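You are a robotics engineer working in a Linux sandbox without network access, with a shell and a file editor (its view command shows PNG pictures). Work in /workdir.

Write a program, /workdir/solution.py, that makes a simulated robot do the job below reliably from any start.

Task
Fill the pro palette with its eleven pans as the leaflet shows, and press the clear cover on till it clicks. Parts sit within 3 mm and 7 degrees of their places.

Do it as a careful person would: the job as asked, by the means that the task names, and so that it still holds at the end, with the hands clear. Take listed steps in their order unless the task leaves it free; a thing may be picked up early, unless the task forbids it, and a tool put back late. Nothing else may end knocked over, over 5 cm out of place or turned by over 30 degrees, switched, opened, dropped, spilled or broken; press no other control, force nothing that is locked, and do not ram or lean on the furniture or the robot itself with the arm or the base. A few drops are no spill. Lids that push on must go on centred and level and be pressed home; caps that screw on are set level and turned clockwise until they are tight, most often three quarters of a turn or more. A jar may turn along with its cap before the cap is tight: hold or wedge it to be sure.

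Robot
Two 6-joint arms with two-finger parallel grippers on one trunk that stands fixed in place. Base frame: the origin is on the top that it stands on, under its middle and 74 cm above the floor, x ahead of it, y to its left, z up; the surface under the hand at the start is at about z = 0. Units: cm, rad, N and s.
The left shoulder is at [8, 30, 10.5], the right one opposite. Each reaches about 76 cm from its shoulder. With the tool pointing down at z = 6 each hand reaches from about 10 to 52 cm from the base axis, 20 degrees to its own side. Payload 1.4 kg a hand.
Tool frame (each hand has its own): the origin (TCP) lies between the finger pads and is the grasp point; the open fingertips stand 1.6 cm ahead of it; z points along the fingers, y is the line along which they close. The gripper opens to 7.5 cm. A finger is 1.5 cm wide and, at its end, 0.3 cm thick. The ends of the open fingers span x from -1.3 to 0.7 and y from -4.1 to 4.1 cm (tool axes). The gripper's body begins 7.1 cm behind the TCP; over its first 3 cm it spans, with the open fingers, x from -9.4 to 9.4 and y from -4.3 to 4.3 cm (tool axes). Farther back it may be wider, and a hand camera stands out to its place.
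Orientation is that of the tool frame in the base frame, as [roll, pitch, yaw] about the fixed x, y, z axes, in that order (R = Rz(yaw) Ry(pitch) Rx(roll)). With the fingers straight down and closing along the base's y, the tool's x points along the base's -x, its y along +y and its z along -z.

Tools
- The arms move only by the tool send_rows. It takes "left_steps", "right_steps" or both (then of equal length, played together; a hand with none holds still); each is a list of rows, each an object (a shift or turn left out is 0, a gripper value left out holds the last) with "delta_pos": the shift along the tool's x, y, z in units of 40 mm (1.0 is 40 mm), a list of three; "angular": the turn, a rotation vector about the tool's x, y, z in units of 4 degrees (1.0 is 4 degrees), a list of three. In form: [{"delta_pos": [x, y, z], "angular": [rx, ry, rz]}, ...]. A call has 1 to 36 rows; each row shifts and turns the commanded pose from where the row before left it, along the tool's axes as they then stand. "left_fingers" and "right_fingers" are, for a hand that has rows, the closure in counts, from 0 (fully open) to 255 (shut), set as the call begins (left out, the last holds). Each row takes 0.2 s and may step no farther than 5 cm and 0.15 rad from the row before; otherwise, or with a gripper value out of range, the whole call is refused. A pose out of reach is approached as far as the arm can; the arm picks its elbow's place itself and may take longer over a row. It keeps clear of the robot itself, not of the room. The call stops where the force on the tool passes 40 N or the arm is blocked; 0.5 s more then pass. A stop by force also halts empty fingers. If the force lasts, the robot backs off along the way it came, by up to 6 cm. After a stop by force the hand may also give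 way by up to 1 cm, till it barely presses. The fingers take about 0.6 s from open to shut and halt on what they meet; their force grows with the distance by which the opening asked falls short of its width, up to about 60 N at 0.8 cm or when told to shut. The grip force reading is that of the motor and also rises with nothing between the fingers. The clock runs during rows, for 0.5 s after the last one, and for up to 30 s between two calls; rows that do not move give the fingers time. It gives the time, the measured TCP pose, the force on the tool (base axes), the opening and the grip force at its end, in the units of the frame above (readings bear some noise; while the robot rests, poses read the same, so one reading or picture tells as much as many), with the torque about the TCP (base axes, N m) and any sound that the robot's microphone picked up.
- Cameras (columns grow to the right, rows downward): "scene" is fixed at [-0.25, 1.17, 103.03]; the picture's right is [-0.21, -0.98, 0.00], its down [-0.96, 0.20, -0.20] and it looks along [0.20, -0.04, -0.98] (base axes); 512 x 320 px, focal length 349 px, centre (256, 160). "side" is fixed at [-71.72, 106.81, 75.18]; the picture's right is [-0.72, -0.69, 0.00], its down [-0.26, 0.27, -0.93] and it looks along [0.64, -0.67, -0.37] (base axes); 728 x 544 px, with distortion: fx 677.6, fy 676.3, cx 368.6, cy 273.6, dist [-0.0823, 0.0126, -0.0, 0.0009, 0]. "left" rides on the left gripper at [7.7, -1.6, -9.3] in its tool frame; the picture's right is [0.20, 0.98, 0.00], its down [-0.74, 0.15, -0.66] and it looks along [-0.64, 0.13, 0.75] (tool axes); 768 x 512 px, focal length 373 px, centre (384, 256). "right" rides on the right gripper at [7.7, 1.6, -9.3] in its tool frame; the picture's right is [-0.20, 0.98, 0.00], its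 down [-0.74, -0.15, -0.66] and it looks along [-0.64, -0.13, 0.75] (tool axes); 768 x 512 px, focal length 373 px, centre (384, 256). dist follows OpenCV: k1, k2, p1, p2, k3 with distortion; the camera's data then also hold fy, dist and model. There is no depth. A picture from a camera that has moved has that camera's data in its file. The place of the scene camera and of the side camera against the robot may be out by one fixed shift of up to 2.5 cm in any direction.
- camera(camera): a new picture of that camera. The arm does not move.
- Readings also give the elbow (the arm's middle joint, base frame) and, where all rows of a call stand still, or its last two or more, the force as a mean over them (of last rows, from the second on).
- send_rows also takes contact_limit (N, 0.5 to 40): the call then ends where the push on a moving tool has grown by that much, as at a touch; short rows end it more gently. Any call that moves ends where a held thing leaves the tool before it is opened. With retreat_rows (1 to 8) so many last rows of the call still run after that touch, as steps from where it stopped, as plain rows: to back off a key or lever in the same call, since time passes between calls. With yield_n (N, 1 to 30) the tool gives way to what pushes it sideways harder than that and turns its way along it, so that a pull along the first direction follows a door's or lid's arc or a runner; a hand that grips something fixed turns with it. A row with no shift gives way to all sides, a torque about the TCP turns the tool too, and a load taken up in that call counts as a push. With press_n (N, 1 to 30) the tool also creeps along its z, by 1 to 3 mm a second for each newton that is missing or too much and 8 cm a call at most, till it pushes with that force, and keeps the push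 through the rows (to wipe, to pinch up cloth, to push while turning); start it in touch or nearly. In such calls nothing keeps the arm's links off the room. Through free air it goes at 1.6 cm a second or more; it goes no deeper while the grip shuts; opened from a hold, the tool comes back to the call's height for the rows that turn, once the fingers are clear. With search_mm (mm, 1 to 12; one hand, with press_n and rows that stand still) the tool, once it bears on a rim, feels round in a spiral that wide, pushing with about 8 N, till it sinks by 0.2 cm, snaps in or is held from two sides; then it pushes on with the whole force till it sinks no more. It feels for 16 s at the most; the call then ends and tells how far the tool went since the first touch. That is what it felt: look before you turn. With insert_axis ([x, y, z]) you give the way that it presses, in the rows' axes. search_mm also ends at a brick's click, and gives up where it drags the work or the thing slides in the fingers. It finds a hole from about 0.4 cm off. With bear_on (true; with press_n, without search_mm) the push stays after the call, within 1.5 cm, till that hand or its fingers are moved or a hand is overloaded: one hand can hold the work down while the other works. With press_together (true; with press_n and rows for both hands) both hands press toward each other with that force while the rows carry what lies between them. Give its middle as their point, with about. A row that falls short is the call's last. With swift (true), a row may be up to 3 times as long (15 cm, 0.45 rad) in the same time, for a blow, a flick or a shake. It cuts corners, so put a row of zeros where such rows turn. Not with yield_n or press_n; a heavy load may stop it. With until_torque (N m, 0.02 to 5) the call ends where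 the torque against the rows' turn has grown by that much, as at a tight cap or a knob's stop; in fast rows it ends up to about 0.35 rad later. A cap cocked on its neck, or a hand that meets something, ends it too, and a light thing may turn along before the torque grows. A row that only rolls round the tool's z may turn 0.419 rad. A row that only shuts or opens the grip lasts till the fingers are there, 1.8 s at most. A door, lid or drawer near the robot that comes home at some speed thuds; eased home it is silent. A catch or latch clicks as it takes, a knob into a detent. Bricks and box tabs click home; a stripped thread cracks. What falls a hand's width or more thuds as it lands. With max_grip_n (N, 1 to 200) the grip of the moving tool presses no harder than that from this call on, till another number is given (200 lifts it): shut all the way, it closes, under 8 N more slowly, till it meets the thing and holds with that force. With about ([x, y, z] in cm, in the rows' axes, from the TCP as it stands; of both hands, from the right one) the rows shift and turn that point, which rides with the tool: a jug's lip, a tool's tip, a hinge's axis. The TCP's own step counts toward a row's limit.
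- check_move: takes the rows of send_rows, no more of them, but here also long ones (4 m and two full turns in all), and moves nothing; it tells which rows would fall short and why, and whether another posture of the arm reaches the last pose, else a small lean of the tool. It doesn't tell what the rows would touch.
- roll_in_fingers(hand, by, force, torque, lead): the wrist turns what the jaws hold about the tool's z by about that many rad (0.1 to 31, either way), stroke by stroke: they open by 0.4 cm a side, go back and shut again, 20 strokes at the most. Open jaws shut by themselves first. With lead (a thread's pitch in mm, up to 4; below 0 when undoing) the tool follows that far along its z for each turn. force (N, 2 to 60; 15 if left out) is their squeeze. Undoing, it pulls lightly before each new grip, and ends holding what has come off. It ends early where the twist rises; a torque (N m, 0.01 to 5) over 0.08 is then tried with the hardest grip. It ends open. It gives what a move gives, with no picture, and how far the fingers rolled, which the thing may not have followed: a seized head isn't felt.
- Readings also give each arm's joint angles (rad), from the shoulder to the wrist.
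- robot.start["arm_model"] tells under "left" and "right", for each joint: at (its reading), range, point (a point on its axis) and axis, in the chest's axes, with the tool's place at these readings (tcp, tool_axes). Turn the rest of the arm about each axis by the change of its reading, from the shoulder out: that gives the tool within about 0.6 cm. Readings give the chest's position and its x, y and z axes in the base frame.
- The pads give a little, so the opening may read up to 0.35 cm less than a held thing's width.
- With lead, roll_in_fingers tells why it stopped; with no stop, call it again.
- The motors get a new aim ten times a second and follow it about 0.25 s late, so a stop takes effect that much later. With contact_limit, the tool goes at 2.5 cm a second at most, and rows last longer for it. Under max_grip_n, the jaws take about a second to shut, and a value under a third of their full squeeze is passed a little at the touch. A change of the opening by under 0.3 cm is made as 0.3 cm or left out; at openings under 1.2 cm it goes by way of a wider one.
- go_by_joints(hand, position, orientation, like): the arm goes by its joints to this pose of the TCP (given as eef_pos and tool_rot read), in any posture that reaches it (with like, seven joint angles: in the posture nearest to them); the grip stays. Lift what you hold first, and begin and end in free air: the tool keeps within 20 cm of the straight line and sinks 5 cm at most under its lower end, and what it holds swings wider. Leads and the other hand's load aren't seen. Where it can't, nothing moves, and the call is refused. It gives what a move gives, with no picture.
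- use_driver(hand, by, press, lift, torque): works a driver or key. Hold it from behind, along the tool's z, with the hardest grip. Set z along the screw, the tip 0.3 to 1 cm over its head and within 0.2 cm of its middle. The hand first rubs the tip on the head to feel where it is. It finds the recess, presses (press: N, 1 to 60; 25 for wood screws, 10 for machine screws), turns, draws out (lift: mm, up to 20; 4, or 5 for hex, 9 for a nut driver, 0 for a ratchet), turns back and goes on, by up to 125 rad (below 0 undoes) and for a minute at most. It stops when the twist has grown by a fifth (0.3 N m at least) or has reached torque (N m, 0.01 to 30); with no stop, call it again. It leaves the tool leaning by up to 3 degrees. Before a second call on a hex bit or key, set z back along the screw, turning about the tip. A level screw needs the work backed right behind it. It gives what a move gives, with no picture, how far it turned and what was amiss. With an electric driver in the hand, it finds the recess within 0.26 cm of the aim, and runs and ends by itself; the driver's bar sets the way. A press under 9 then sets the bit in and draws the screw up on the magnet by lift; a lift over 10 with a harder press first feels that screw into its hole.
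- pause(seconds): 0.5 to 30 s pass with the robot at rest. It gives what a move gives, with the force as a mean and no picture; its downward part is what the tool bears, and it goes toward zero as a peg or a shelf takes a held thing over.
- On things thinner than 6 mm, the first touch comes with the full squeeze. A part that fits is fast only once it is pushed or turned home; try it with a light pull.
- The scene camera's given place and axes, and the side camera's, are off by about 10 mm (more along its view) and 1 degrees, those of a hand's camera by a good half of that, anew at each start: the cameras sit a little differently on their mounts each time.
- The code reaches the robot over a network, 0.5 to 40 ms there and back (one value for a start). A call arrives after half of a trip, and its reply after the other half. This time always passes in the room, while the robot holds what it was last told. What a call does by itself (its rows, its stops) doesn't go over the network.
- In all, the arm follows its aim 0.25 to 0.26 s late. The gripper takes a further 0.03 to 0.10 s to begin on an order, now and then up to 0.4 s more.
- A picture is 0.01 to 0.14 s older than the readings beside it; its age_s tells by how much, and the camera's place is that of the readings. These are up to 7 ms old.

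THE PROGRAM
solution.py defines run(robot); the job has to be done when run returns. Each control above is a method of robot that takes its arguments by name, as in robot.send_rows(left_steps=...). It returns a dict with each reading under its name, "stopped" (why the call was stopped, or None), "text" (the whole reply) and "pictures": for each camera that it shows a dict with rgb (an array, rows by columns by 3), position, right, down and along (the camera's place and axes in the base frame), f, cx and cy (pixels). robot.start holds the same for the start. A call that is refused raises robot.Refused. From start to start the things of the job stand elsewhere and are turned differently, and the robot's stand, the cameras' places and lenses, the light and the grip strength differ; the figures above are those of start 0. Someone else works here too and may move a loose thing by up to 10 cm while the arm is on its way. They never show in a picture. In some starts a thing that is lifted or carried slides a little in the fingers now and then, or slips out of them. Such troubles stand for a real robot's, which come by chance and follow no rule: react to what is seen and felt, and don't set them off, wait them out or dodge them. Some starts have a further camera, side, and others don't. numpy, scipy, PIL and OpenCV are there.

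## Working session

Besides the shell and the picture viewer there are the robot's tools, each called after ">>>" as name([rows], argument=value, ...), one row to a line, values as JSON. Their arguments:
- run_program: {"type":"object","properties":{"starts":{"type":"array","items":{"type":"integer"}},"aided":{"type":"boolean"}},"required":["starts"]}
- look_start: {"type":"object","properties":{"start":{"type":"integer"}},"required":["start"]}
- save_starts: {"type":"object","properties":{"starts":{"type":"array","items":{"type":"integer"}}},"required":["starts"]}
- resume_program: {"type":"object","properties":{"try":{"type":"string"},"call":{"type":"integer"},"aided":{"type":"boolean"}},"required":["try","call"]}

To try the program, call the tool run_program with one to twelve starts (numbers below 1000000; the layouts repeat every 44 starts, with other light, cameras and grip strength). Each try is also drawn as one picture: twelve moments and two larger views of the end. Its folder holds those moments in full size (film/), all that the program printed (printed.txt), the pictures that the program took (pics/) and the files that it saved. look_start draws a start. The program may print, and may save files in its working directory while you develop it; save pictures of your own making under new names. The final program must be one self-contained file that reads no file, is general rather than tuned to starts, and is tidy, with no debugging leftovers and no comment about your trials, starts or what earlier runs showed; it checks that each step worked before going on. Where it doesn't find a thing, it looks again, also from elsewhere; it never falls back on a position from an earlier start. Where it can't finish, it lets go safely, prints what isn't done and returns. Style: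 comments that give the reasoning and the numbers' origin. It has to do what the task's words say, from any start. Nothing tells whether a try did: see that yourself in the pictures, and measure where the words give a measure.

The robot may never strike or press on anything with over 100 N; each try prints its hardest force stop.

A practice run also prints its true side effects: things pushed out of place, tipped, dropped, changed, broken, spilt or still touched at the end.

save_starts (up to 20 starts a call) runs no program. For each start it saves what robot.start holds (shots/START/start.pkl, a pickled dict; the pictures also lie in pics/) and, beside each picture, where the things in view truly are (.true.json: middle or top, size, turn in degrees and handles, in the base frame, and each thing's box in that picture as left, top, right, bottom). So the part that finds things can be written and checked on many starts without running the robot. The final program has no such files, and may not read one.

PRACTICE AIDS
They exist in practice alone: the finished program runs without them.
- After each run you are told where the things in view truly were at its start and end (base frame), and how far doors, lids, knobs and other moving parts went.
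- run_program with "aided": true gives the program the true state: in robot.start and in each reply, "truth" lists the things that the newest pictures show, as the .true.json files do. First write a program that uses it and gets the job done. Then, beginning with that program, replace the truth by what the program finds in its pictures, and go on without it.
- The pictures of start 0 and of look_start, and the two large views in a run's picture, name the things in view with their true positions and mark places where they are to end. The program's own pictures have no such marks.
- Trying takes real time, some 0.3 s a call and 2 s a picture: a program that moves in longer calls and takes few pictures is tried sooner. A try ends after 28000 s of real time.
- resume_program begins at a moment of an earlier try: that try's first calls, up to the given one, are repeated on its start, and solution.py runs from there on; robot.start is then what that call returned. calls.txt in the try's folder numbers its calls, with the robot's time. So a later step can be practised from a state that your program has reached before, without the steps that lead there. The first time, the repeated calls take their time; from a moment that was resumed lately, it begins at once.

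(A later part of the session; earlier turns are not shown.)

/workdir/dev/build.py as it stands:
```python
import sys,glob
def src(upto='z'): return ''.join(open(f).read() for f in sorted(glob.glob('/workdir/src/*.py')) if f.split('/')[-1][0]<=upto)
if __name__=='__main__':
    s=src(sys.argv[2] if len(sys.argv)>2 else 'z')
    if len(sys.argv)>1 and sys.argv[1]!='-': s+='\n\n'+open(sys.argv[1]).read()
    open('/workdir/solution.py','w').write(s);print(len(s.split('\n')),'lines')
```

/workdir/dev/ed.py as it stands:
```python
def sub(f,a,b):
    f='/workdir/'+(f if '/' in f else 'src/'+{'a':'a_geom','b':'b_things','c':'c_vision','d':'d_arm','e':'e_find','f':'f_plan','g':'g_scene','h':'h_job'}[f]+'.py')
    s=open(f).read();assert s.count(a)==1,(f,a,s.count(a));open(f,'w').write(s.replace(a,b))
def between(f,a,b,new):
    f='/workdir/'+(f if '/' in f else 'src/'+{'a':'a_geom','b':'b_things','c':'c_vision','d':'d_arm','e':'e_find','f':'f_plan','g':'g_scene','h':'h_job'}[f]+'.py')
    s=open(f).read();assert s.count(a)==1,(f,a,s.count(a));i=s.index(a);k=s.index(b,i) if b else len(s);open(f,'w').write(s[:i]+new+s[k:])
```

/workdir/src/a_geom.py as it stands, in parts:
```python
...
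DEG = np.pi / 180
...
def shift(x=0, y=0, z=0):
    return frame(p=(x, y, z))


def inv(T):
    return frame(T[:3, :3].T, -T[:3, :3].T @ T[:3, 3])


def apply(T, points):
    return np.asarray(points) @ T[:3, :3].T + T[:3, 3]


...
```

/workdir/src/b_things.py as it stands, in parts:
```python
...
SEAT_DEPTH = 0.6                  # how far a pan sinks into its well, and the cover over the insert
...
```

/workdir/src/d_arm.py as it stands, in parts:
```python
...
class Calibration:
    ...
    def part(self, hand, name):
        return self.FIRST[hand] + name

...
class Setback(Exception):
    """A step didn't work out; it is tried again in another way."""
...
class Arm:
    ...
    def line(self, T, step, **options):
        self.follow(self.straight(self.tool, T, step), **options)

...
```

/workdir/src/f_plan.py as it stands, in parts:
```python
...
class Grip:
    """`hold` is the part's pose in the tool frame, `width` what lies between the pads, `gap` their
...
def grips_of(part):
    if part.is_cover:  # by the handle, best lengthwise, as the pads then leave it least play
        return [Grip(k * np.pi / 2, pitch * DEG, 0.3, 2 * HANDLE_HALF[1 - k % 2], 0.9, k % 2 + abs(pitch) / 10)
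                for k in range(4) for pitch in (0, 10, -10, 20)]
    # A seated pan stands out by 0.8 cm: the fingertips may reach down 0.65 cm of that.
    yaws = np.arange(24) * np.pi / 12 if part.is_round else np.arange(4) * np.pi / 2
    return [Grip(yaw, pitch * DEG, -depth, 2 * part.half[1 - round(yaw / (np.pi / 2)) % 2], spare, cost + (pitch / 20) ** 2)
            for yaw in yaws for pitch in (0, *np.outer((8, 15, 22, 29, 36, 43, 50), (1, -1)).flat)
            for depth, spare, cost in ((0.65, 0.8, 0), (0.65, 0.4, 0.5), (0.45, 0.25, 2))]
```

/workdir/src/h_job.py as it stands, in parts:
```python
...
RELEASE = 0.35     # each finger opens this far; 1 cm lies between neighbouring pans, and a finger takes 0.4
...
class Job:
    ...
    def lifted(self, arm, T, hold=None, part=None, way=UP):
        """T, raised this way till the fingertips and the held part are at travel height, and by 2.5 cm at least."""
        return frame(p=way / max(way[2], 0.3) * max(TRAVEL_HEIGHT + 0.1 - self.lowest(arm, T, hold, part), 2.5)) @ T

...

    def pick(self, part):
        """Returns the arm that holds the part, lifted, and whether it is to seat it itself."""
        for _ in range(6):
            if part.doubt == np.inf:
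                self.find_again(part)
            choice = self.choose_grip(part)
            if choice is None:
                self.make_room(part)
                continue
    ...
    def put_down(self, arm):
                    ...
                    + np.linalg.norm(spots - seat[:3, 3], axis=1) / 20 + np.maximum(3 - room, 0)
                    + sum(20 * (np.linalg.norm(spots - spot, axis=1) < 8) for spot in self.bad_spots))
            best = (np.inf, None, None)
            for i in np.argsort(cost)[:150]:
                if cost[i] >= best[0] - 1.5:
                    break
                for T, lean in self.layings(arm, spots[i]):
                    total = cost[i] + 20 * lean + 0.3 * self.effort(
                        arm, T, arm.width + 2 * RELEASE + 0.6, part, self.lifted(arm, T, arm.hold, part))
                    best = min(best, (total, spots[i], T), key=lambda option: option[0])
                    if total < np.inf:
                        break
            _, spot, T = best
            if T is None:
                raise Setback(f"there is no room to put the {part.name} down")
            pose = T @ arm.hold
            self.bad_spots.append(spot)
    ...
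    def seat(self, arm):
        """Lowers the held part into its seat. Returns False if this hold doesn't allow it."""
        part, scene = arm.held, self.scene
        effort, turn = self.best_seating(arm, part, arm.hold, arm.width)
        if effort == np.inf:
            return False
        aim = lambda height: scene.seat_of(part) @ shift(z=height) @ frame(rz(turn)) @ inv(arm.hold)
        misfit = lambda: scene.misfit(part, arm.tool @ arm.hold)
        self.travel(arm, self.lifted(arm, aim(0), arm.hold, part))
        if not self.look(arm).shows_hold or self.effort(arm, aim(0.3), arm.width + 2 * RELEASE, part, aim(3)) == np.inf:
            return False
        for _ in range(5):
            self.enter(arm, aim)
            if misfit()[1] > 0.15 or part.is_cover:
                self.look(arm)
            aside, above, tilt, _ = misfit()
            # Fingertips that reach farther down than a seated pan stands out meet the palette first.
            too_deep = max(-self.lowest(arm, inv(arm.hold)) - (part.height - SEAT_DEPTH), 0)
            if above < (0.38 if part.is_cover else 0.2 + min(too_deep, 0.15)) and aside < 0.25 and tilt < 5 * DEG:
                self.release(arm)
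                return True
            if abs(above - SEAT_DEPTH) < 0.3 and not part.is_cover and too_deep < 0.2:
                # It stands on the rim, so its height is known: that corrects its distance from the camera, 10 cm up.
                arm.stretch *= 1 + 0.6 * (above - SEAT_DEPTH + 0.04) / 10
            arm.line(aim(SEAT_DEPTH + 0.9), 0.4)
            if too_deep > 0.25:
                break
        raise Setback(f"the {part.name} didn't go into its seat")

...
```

```bash
cd /workdir/runs && grep -n -B12 -A12 "no room" 025_start19/dbg.txt | cut -c1-200; sed -n 290,336p ../src/h_job.py; cat ../src/g_scene.py
```

```text
67-[152]    home red lip pan True 0.06 0.00 0.2 0.0
68-[152] grip green shadow pan at [40.2 -3.4  2. ] tilt 0 right pitch 0 gap 4.4 cost 0.0 direct cpu 29
69-[154] look 40 r [40.3 -3.2  7. ]  - 
70-[162] look 41 r [22.7 -9.5  7.5] pal 0.96/375 s1.5 corr 0.05 0.2 held d 0.06 0.7 depth 0.76 aside 0.16 up 3.19 tilt 0.7 turn 0.0
71-[164] look 42 r [22.7 -9.7  5.2] pal 0.94/356 s1.8 corr 0.03 0.1 held d 0.00 0.0 depth 0.76 aside 0.08 up 0.90 tilt 0.7 turn 0.0
72-[167]       trim 3 miss mm [-0.2 -0.3] height 0.30
73-[168]       entered green shadow pan aside 0.02 up 0.01 stretch 1.000
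74-[171] look 43 r [22.9 -9.8  6.9] pal 0.87/413 s1.7 corr 0.05 0.1 
75-[171]    home green shadow pan True 0.06 0.02 0.2 0.0
76-[171] grip purple shadow pan at [30.6 26.9  1.2] tilt 0 left pitch 0 gap 4.4 cost 0.0 direct cpu 30
77-[174] look 44 l [30.4 27.1  6.5]  - 
78-[180] look 45 l [21.9 -6.   7.5] pal 0.89/250 s3.6 corr 0.08 0.2 held d 0.64 4.0 depth 1.21 aside 0.83 up 3.68 tilt 4.3 turn 0.0
79:[180] !! Setback: there is no room to put the purple shadow pan down
80-[181] look 46 l [21.9 -6.   7.5] pal 0.90/250 s4.0 corr 0.01 0.0 held d 0.10 0.9 depth 1.29 aside 0.88 up 3.77 tilt 4.5 turn 0.0
81:[181] !! Setback: there is no room to put the purple shadow pan down
82-[182] look 47 l [21.9 -6.   7.5] pal 0.90/249 s6.1 corr 0.00 0.0 held d 0.02 0.2 depth 1.28 aside 0.86 up 3.75 tilt 4.3 turn 0.0
83:[182] !! Setback: there is no room to put the purple shadow pan down
84-[183] look 48 l [21.9 -6.   7.5] pal 0.89/249 s8.3 corr 0.00 0.0 held d 0.02 0.2 depth 1.30 aside 0.85 up 3.77 tilt 4.5 turn 0.0
85:[183] !! Setback: there is no room to put the purple shadow pan down
86-[184] look 49 l [21.9 -6.   7.5] pal 0.89/249 s2.9 corr 0.00 0.0 held d 0.04 0.4 depth 1.27 aside 0.82 up 3.74 tilt 4.4 turn 0.0
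87:[184] !! Setback: there is no room to put the purple shadow pan down
88-[185] look 50 l [21.9 -6.   7.5] pal 0.90/249 s4.8 corr 0.00 0.0 held d 0.00 0.1 depth 1.27 aside 0.82 up 3.74 tilt 4.4 turn 0.0
89:[185] !! Setback: there is no room to put the purple shadow pan down
90-[186] look 51 l [21.9 -6.   7.5] pal 0.90/250 s6.3 corr 0.00 0.0 held d 0.03 0.3 depth 1.29 aside 0.83 up 3.77 tilt 4.6 turn 0.0
91-[190] grip purple shadow pan at [21.6 -5.7  4.2] tilt 0 right pitch 0 gap 4.4 cost 0.0 direct cpu 46
92-[193] look 52 r [21.4 -5.4  7.5] pal 0.85/340 s3.4 corr 0.21 0.3 
93-[199] look 53 r [22.5 -5.9  7.4] pal 0.99/376 s2.0 corr 0.03 0.1 held d 0.06 0.2 depth 0.67 aside 0.22 up 3.01 tilt 0.4 turn 0.0
94-[201] look 54 r [22.4 -5.7  5.3] pal 0.96/322 s1.4 corr 0.01 0.0 held d 0.00 0.1 depth 0.67 aside 0.17 up 0.95 tilt 0.9 turn 0.0
95-[208]       trim 7 miss mm [0.5 0.5] height 0.33
96-[209]       entered purple shadow pan aside 0.05 up -0.07 stretch 1.000
97-[212] look 55 r [22.3 -5.8  6.8] pal 0.88/389 s1.2 corr 0.03 0.1 
98-[212]    home purple shadow pan True 0.04 -0.01 0.4 0.0
99-[212] grip teal shadow pan at [30.7  8.5  2. ] tilt 0 left pitch 0 gap 4.4 cost 0.0 direct cpu 48
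100-[215] look 56 l [30.6  8.7  7. ] pal 0.91/280 s5.6 corr 0.16 0.2 
101-[215] grip teal shadow pan at [31.4 10.1  2.1] tilt 0 left pitch 0 gap 4.4 cost 0.0 direct cpu 49
        """(arm, grip, direct): the best way to take the part, and whether that hand can seat it as it is; or None."""
        @functools.cache
        def seat_cost(arm, kind, exact):
            grip = kinds[kind]
            cost = self.best_seating(arm, part, grip.hold, grip.width) if exact else min(self.seatings(arm, part, grip.hold), default=[np.inf])
            return 1.5 * cost[0] + (grip.pitch / (12 * DEG)) ** 2

        options, kinds = [], {}
        for arm, grip in itertools.product(self.arms, grips_of(part)):
            T = part.pose @ inv(grip.hold)
            cost = grip.cost + self.bad_luck(part, arm, grip, T)
            least = cost + strain(arm, T)
            if least < np.inf:
                kind = (grip.pitch, grip.width, round(grip.hold[2, 3], 2))
                kinds.setdefault(kind, grip)
                options.append((least + min(seat_cost(arm, kind, False), RELAY_COST), cost, arm, grip, kind))
        best = (np.inf, None)
        for least, cost, arm, grip, kind in sorted(options, key=lambda option: option[0]):
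            if least >= best[0] - 0.8:
                break
            cost += self.effort(arm, part.pose @ inv(grip.hold), grip.gap, part, self.above(arm, part, grip))
            if cost < best[0]:
                onward = seat_cost(arm, kind, True)
                if cost + min(onward, RELAY_COST) < best[0]:
                    best = (cost + min(onward, RELAY_COST), (arm, grip, onward < RELAY_COST))
        return best[1]

    def make_room(self, part):
        """No grip is clear. Its place may be known too roughly, or a neighbour or the leaflet is too near."""
        self.find_again(part, closely=True)
        if self.choose_grip(part) is not None:
            return
        self.scene.leaflet_margin = LEAFLET_MARGIN / 3
        if self.choose_grip(part) is not None:
            return
        apart = lambda other: distances(part.hull(), blocks_of(other)).min()
        for other in sorted((other for other in self.loose_parts() if other is not part and other.pose is not None), key=apart):
            if apart(other) < 6 and self.choose_grip(other) is not None:
                return self.put_down(self.pick(other)[0])
        raise Setback(f"the {part.name} can't be gripped where it lies")

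    def descend(self, arm, part, grip):
        """Takes the open fingers down beside the part."""
        T, tip = part.pose @ inv(grip.hold), np.array([0, 0, TIP])
        near = part.pose @ frame(p=grip.way / grip.way[2] * (2.0 if part.is_cover else 1.2)) @ inv(grip.hold)
        for _ in range(4):  # just over it, till the fingers are sure to pass its sides
            arm.line(near, 1.0)


# ---------------------------------------------------------------- what is known of the table

class Scene:
    """Where everything was last seen, and what that means for the arms."""

    def __init__(self, calibration):
        self.calibration = calibration
        self.pans = make_pans()
        self.cover = Part("cover", GOLD, CASE_HALF, COVER_HEIGHT, (0, 0))
        self.leaflet, self.leaflet_margin = None, LEAFLET_MARGIN
        # A wall may stand right beside an arm's plate. This much (cm to each side) is known to be free.
        self.free = {hand: PLATE_EDGE for hand in SIDE}

    @property
    def parts(self):
        return self.pans + [self.cover]

    @property
    def has_palette(self):
        return self.calibration.palette_guess is not None

    def seat_of(self, part):
        return self.calibration.palette @ part.seat

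    def tall_blocks(self):
        blocks = []
        for hand, s in SIDE.items():
            free = max(self.free[hand], s * self.calibration.palette[1, 3] + WORK_HALF if self.has_palette else 0)
            blocks.append(block(shift(0, s * (free + 50), 100), (150, 50), 150))
        if self.leaflet is None:  # till it is found, nothing goes farther ahead than the fingers stood at the start
            return blocks + [block(shift(72, 0, 14), (26, 100), 14), block(shift(77, 0, 30), (26, 100), 16)]
        sheet = self.leaflet @ frame(ry(LEAFLET_LEAN)) @ shift(2, 0, LEAFLET_LENGTH)
        return blocks + [block(sheet, (2, LEAFLET_HALF), LEAFLET_LENGTH, 0, self.leaflet_margin)]

    def ground_blocks(self, sunk=0.0):
        palette = shift(z=-sunk) @ level(self.calibration.palette)
        return [floor(-sunk), block(palette @ shift(BOARD_MIDDLE, 0, BOARD_TOP - PALETTE_TOP), BOARD_HALF, 3),
                block(palette @ shift(z=-0.05), CASE_HALF, 3),
                block(palette @ shift(z=1.4 - PALETTE_TOP), np.add(CASE_HALF, 0.9), 3)]  # its brackets, 1.4 cm high

    def part_blocks(self, but):
        for part in self.parts:
            if part.seated:
                part.pose = self.seat_of(part)
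        return [b for part in self.parts if part is not but and part.pose is not None for b in blocks_of(part)]

    def ground(self, point):
        """The height of what a thing would lie on there."""
        x, y, _ = apply(inv(self.calibration.palette), point)
        if abs(x) < CASE_HALF[0] and abs(y) < CASE_HALF[1]:
            return PALETTE_TOP
        return BOARD_TOP if abs(x - BOARD_MIDDLE) < BOARD_HALF[0] and abs(y) < BOARD_HALF[1] else 0.0

    def top_under(self, part, pose):
        """The height at which a part would meet something on its way straight down from this pose."""
        points, blocks = apply(pose, part.hull()), self.ground_blocks() + self.part_blocks(part)
        return next(z for z in np.arange(TRAVEL_HEIGHT, -1, -0.1) if distances(points * [1, 1, 0] + z * UP, blocks).min() < 0.05)

    def hidden(self, eye, points):
        """Whether the leaflet stands between the eye and a point, or the point is off the work table."""
        points = np.asarray(points)
        off_table = points[..., 0] < TABLE_BACK
        if self.has_palette:
            off_table |= np.abs(points[..., 1] - self.calibration.palette[1, 3]) > WORK_HALF - 5
        if self.leaflet is None:
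            return off_table | (points[..., 0] > 44)
        back = inv(self.leaflet @ frame(ry(LEAFLET_LEAN)))
        eye, points = apply(back, eye), apply(back, points)
        crossing = eye + (points - eye) * (eye[0] / np.minimum(eye[0] - points[..., :1], -1e-6))
        return off_table | (points[..., 0] > 0) & (np.abs(crossing[..., 1]) < LEAFLET_HALF + 0.5)

    def sight(self, camera, mask, points):
        """How well a camera there would show each point: 1 up to 28 cm away, 0 from 55 cm on."""
        P = apply(inv(camera), points)
        shown = (P[:, 2] > 3) & visible(mask, project(P)) & ~self.hidden(camera[:3, 3], points)
        return shown * np.clip((55 - np.linalg.norm(P, axis=1)) / 27, 0, 1)

    def see_palette(self, view, mask, afresh=False):
        """Fits the palette, if it shows, and lets the calibration learn from it."""
        calibration, state = self.calibration, (view.hand, view.q, view.slack)
        good = lambda fit: fit is not None and fit.match > 0.7 and fit.seen > 80
        fit = None
        if self.has_palette:
            guess = calibration.predict(*state)[0]
            fit = fit_palette(view, self.pans, guess, mask, (7, 4, 2, 2))
            if fit.seen > 200 and fit.match < 0.8:
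                fit = max(fit, refit_palette(view, self.pans, guess, mask), key=lambda fit: fit.match)
        if afresh and not good(fit):
            fit = find_palette(view, self.pans)
        if not good(fit):
            return False
        if not self.has_palette:
            calibration.place_palette(view.camera @ fit.pose)
        if calibration.surprise(*state, fit) > 7:
            if fit.match < 0.8 or fit.seen < 200:
                return False
            calibration.loosen_palette(1.0)
        calibration.update(*state, fit)
        return True

    def see_parts(self, view, parts):
        """Notes where these parts lie, if the view shows them better than before or elsewhere."""
        camera = view.camera
        fits = find_pans(view, [part for part in parts if not part.is_cover], self.ground, self.hidden)
        if self.cover in parts:
            fit = None
            if self.cover.pose is not None:
                fit = fit_cover(view, inv(camera) @ self.cover.pose, [1, 1, 0.6, 0.06, 0.06, 0.08], (16, 12, 8, 5, 3, 2, 2))
            if fit is None or (fit.seen > 100 and fit.match < 0.65):
                fit = find_cover(view, workplace(1.2), BOARD_TOP + COVER_HEIGHT)
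            if fit is None:  # it may have fallen onto the palette
                fit = find_cover(view, self.calibration.palette[:2, 3] + grid(span(13, 1.2), span(17, 1.2)), PALETTE_TOP + COVER_HEIGHT)
            if fit is not None and fit.match > 0.65 and fit.seen > 100:
                fits[self.cover] = fit
        for part, fit in fits.items():
            pose, doubt = camera @ fit.pose, (0.02 * np.linalg.norm(fit.pose[:3, 3]) + spread_of(fit)) * (6 - 5 * fit.match)
            moved = (part.pose is not None and np.linalg.norm((pose - part.pose)[:3, 3]) > doubt + part.doubt + 1
                     and self.sight(camera, view.mask, part.pose[None, :3, 3])[0] > 0.5)
            # Half seen, the cover's gold handle can pass for a pan.
            is_handle = not part.is_cover and self.cover.pose is not None and np.linalg.norm((pose - self.cover.pose)[:2, 3]) < 4
            if (doubt < part.doubt or moved) and not is_handle:
                part.note(pose, doubt)

    def misfit(self, part, pose):
        """How far a part at this pose is from home: sideways, upward, tilted, turned."""
        off = inv(self.seat_of(part)) @ pose
        foot = apply(off, [0, 0, -part.height])
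        turn = 0.0 if part.is_round else wrap(yaw_of(off), part.symmetry[1])
        return np.hypot(foot[0], foot[1]), off[2, 3], tilt_of(off), abs(turn)

    def is_home(self, view, part):
        """Whether the view shows the part in its seat. Off it, a pan is 0.6 cm higher or leans by 6 degrees and more."""
        guess = inv(view.camera) @ self.seat_of(part)
        if part.is_cover:
            fit = fit_cover(view, guess, [0.3, 0.3, 0.3, 0.03, 0.03, 0.03], (8, 5, 3, 2, 2))
        else:
            fit = fit_pan(view, part, guess, 0.08, 0.3, 0.1, (7, 4, 2, 2))
        aside, above, tilt, turn = self.misfit(part, view.camera @ fit.pose)
        return fit.match > 0.7 and aside < 0.25 and -0.45 < above < 0.2 and tilt < (2 if part.is_cover else 5) * DEG and turn < 5 * DEG
```

```bash
cd /workdir/dev && cat ed.py && cat > e1.py <<'EOF'
from ed import *
between('h','''        for _ in range(4):  # just over it, till''','''    def pick(self, part):''','''        aim = T
        for tolerance in (0.2, 0.26, 0.33):  # the joints stick and jump, and only a fresh way down sets the depth right
            for _ in range(4):  # just over it, till the fingers are sure to pass its sides
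                arm.line(near, 1.0)
                along, across, above = np.abs(apply(inv(near) @ arm.tool, tip) - tip)
                if across < 0.05 + (grip.gap - grip.width) / 8 and along < 0.25 and above < 0.4:
                    break
            arm.line(aim, 0.4, free=False)
            miss = apply(arm.tool, tip) - apply(T, tip)
            if abs(miss[2]) < tolerance and np.hypot(*miss[:2]) < 0.5:
                return
            if miss[2] > 0.55:  # a finger may have come down on it
                break
            aim = shift(z=-miss[2] / 2) @ aim
        raise Setback(f"the fingers didn't get down beside the {part.name}")

''')
sub('f','''    # A seated pan stands out by 0.8 cm: the fingertips may reach down 0.65 cm of that.
''','''    # A seated pan stands out by 0.8 cm: the fingertips may reach down 0.65 cm of that. A round pan
    # comes to sit some 1 mm deeper in the fingers than it was aimed at.
''')
sub('f','''Grip(yaw, pitch * DEG, -depth, 2''','''Grip(yaw, pitch * DEG, 0.12 * part.is_round - depth, 2''')
sub('h','''0.2 + min(too_deep, 0.15))''','''0.2 + min(too_deep, 0.22))''')
sub('h','''            if abs(above - SEAT_DEPTH) < 0.3 and not part.is_cover and too_deep < 0.2:''','''            if max(0.3, too_deep + 0.2) < above < SEAT_DEPTH + 0.3 and not part.is_cover:''')
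sub('h','''            if too_deep > 0.25:
                break''','''            if too_deep > 0.33:
                break''')
sub('h','''                        arm, T, arm.width + 2 * RELEASE + 0.6, part, self.lifted(arm, T, arm.hold, part))''','''                        arm, shift(z=0.2) @ T, arm.width + 2 * RELEASE + 0.6, part, self.lifted(arm, T, arm.hold, part))''')
EOF
python e1.py && grep -n -A22 "def descend" ../src/h_job.py
```

```text
def sub(f,a,b):
    f='/workdir/'+(f if '/' in f else 'src/'+{'a':'a_geom','b':'b_things','c':'c_vision','d':'d_arm','e':'e_find','f':'f_plan','g':'g_scene','h':'h_job'}[f]+'.py')
    s=open(f).read();assert s.count(a)==1,(f,a,s.count(a));open(f,'w').write(s.replace(a,b))
def between(f,a,b,new):
    f='/workdir/'+(f if '/' in f else 'src/'+{'a':'a_geom','b':'b_things','c':'c_vision','d':'d_arm','e':'e_find','f':'f_plan','g':'g_scene','h':'h_job'}[f]+'.py')
    s=open(f).read();assert s.count(a)==1,(f,a,s.count(a));i=s.index(a);k=s.index(b,i) if b else len(s);open(f,'w').write(s[:i]+new+s[k:])
331:    def descend(self, arm, part, grip):
332-        """Takes the open fingers down beside the part."""
333-        T, tip = part.pose @ inv(grip.hold), np.array([0, 0, TIP])
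334-        near = part.pose @ frame(p=grip.way / grip.way[2] * (2.0 if part.is_cover else 1.2)) @ inv(grip.hold)
335-        aim = T
336-        for tolerance in (0.2, 0.26, 0.33):  # the joints stick and jump, and only a fresh way down sets the depth right
337-            for _ in range(4):  # just over it, till the fingers are sure to pass its sides
338-                arm.line(near, 1.0)
339-                along, across, above = np.abs(apply(inv(near) @ arm.tool, tip) - tip)
340-                if across < 0.05 + (grip.gap - grip.width) / 8 and along < 0.25 and above < 0.4:
341-                    break
342-            arm.line(aim, 0.4, free=False)
343-            miss = apply(arm.tool, tip) - apply(T, tip)
344-            if abs(miss[2]) < tolerance and np.hypot(*miss[:2]) < 0.5:
345-                return
346-            if miss[2] > 0.55:  # a finger may have come down on it
347-                break
348-            aim = shift(z=-miss[2] / 2) @ aim
349-        raise Setback(f"the fingers didn't get down beside the {part.name}")
350-
351-    def pick(self, part):
352-        """Returns the arm that holds the part, lifted, and whether it is to seat it itself."""
353-        for _ in range(6):
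```

```bash
cd /workdir/runs && grep -h -c "" /dev/null; for f in */dbg.txt; do n=$(grep -c "slipped out" $f); [ $n -gt 0 ] && { echo "$f $n"; grep -A3 "slipped out" $f | grep -E "slipped|grip " | cut -c1-130; }; done; ls -d 0*_start* | wc -l
```

```text
0
021_start22/dbg.txt 1
[417] !! Setback: the cover slipped out
[421] grip cover at [ 28.6 -33.9   2.7] tilt 0 right pitch 0 gap 3.4 cost 1.0 direct cpu 49
021_start26/dbg.txt 1
[135] !! Setback: the pink lip pan slipped out
[139] grip pink lip pan at [20.3 -9.7  3.9] tilt 0 left pitch 0 gap 3.6 cost 0.5 direct cpu 27
025_start29/dbg.txt 1
[82] !! Setback: the face powder pan slipped out
[84] grip face powder pan at [35.9 -9.9  2.9] tilt 26 right pitch 0 gap 6.8 cost 0.0 direct cpu 23
76
```

```bash
cd /workdir/dev && python build.py dbg.py
```

```text
1996 lines
```

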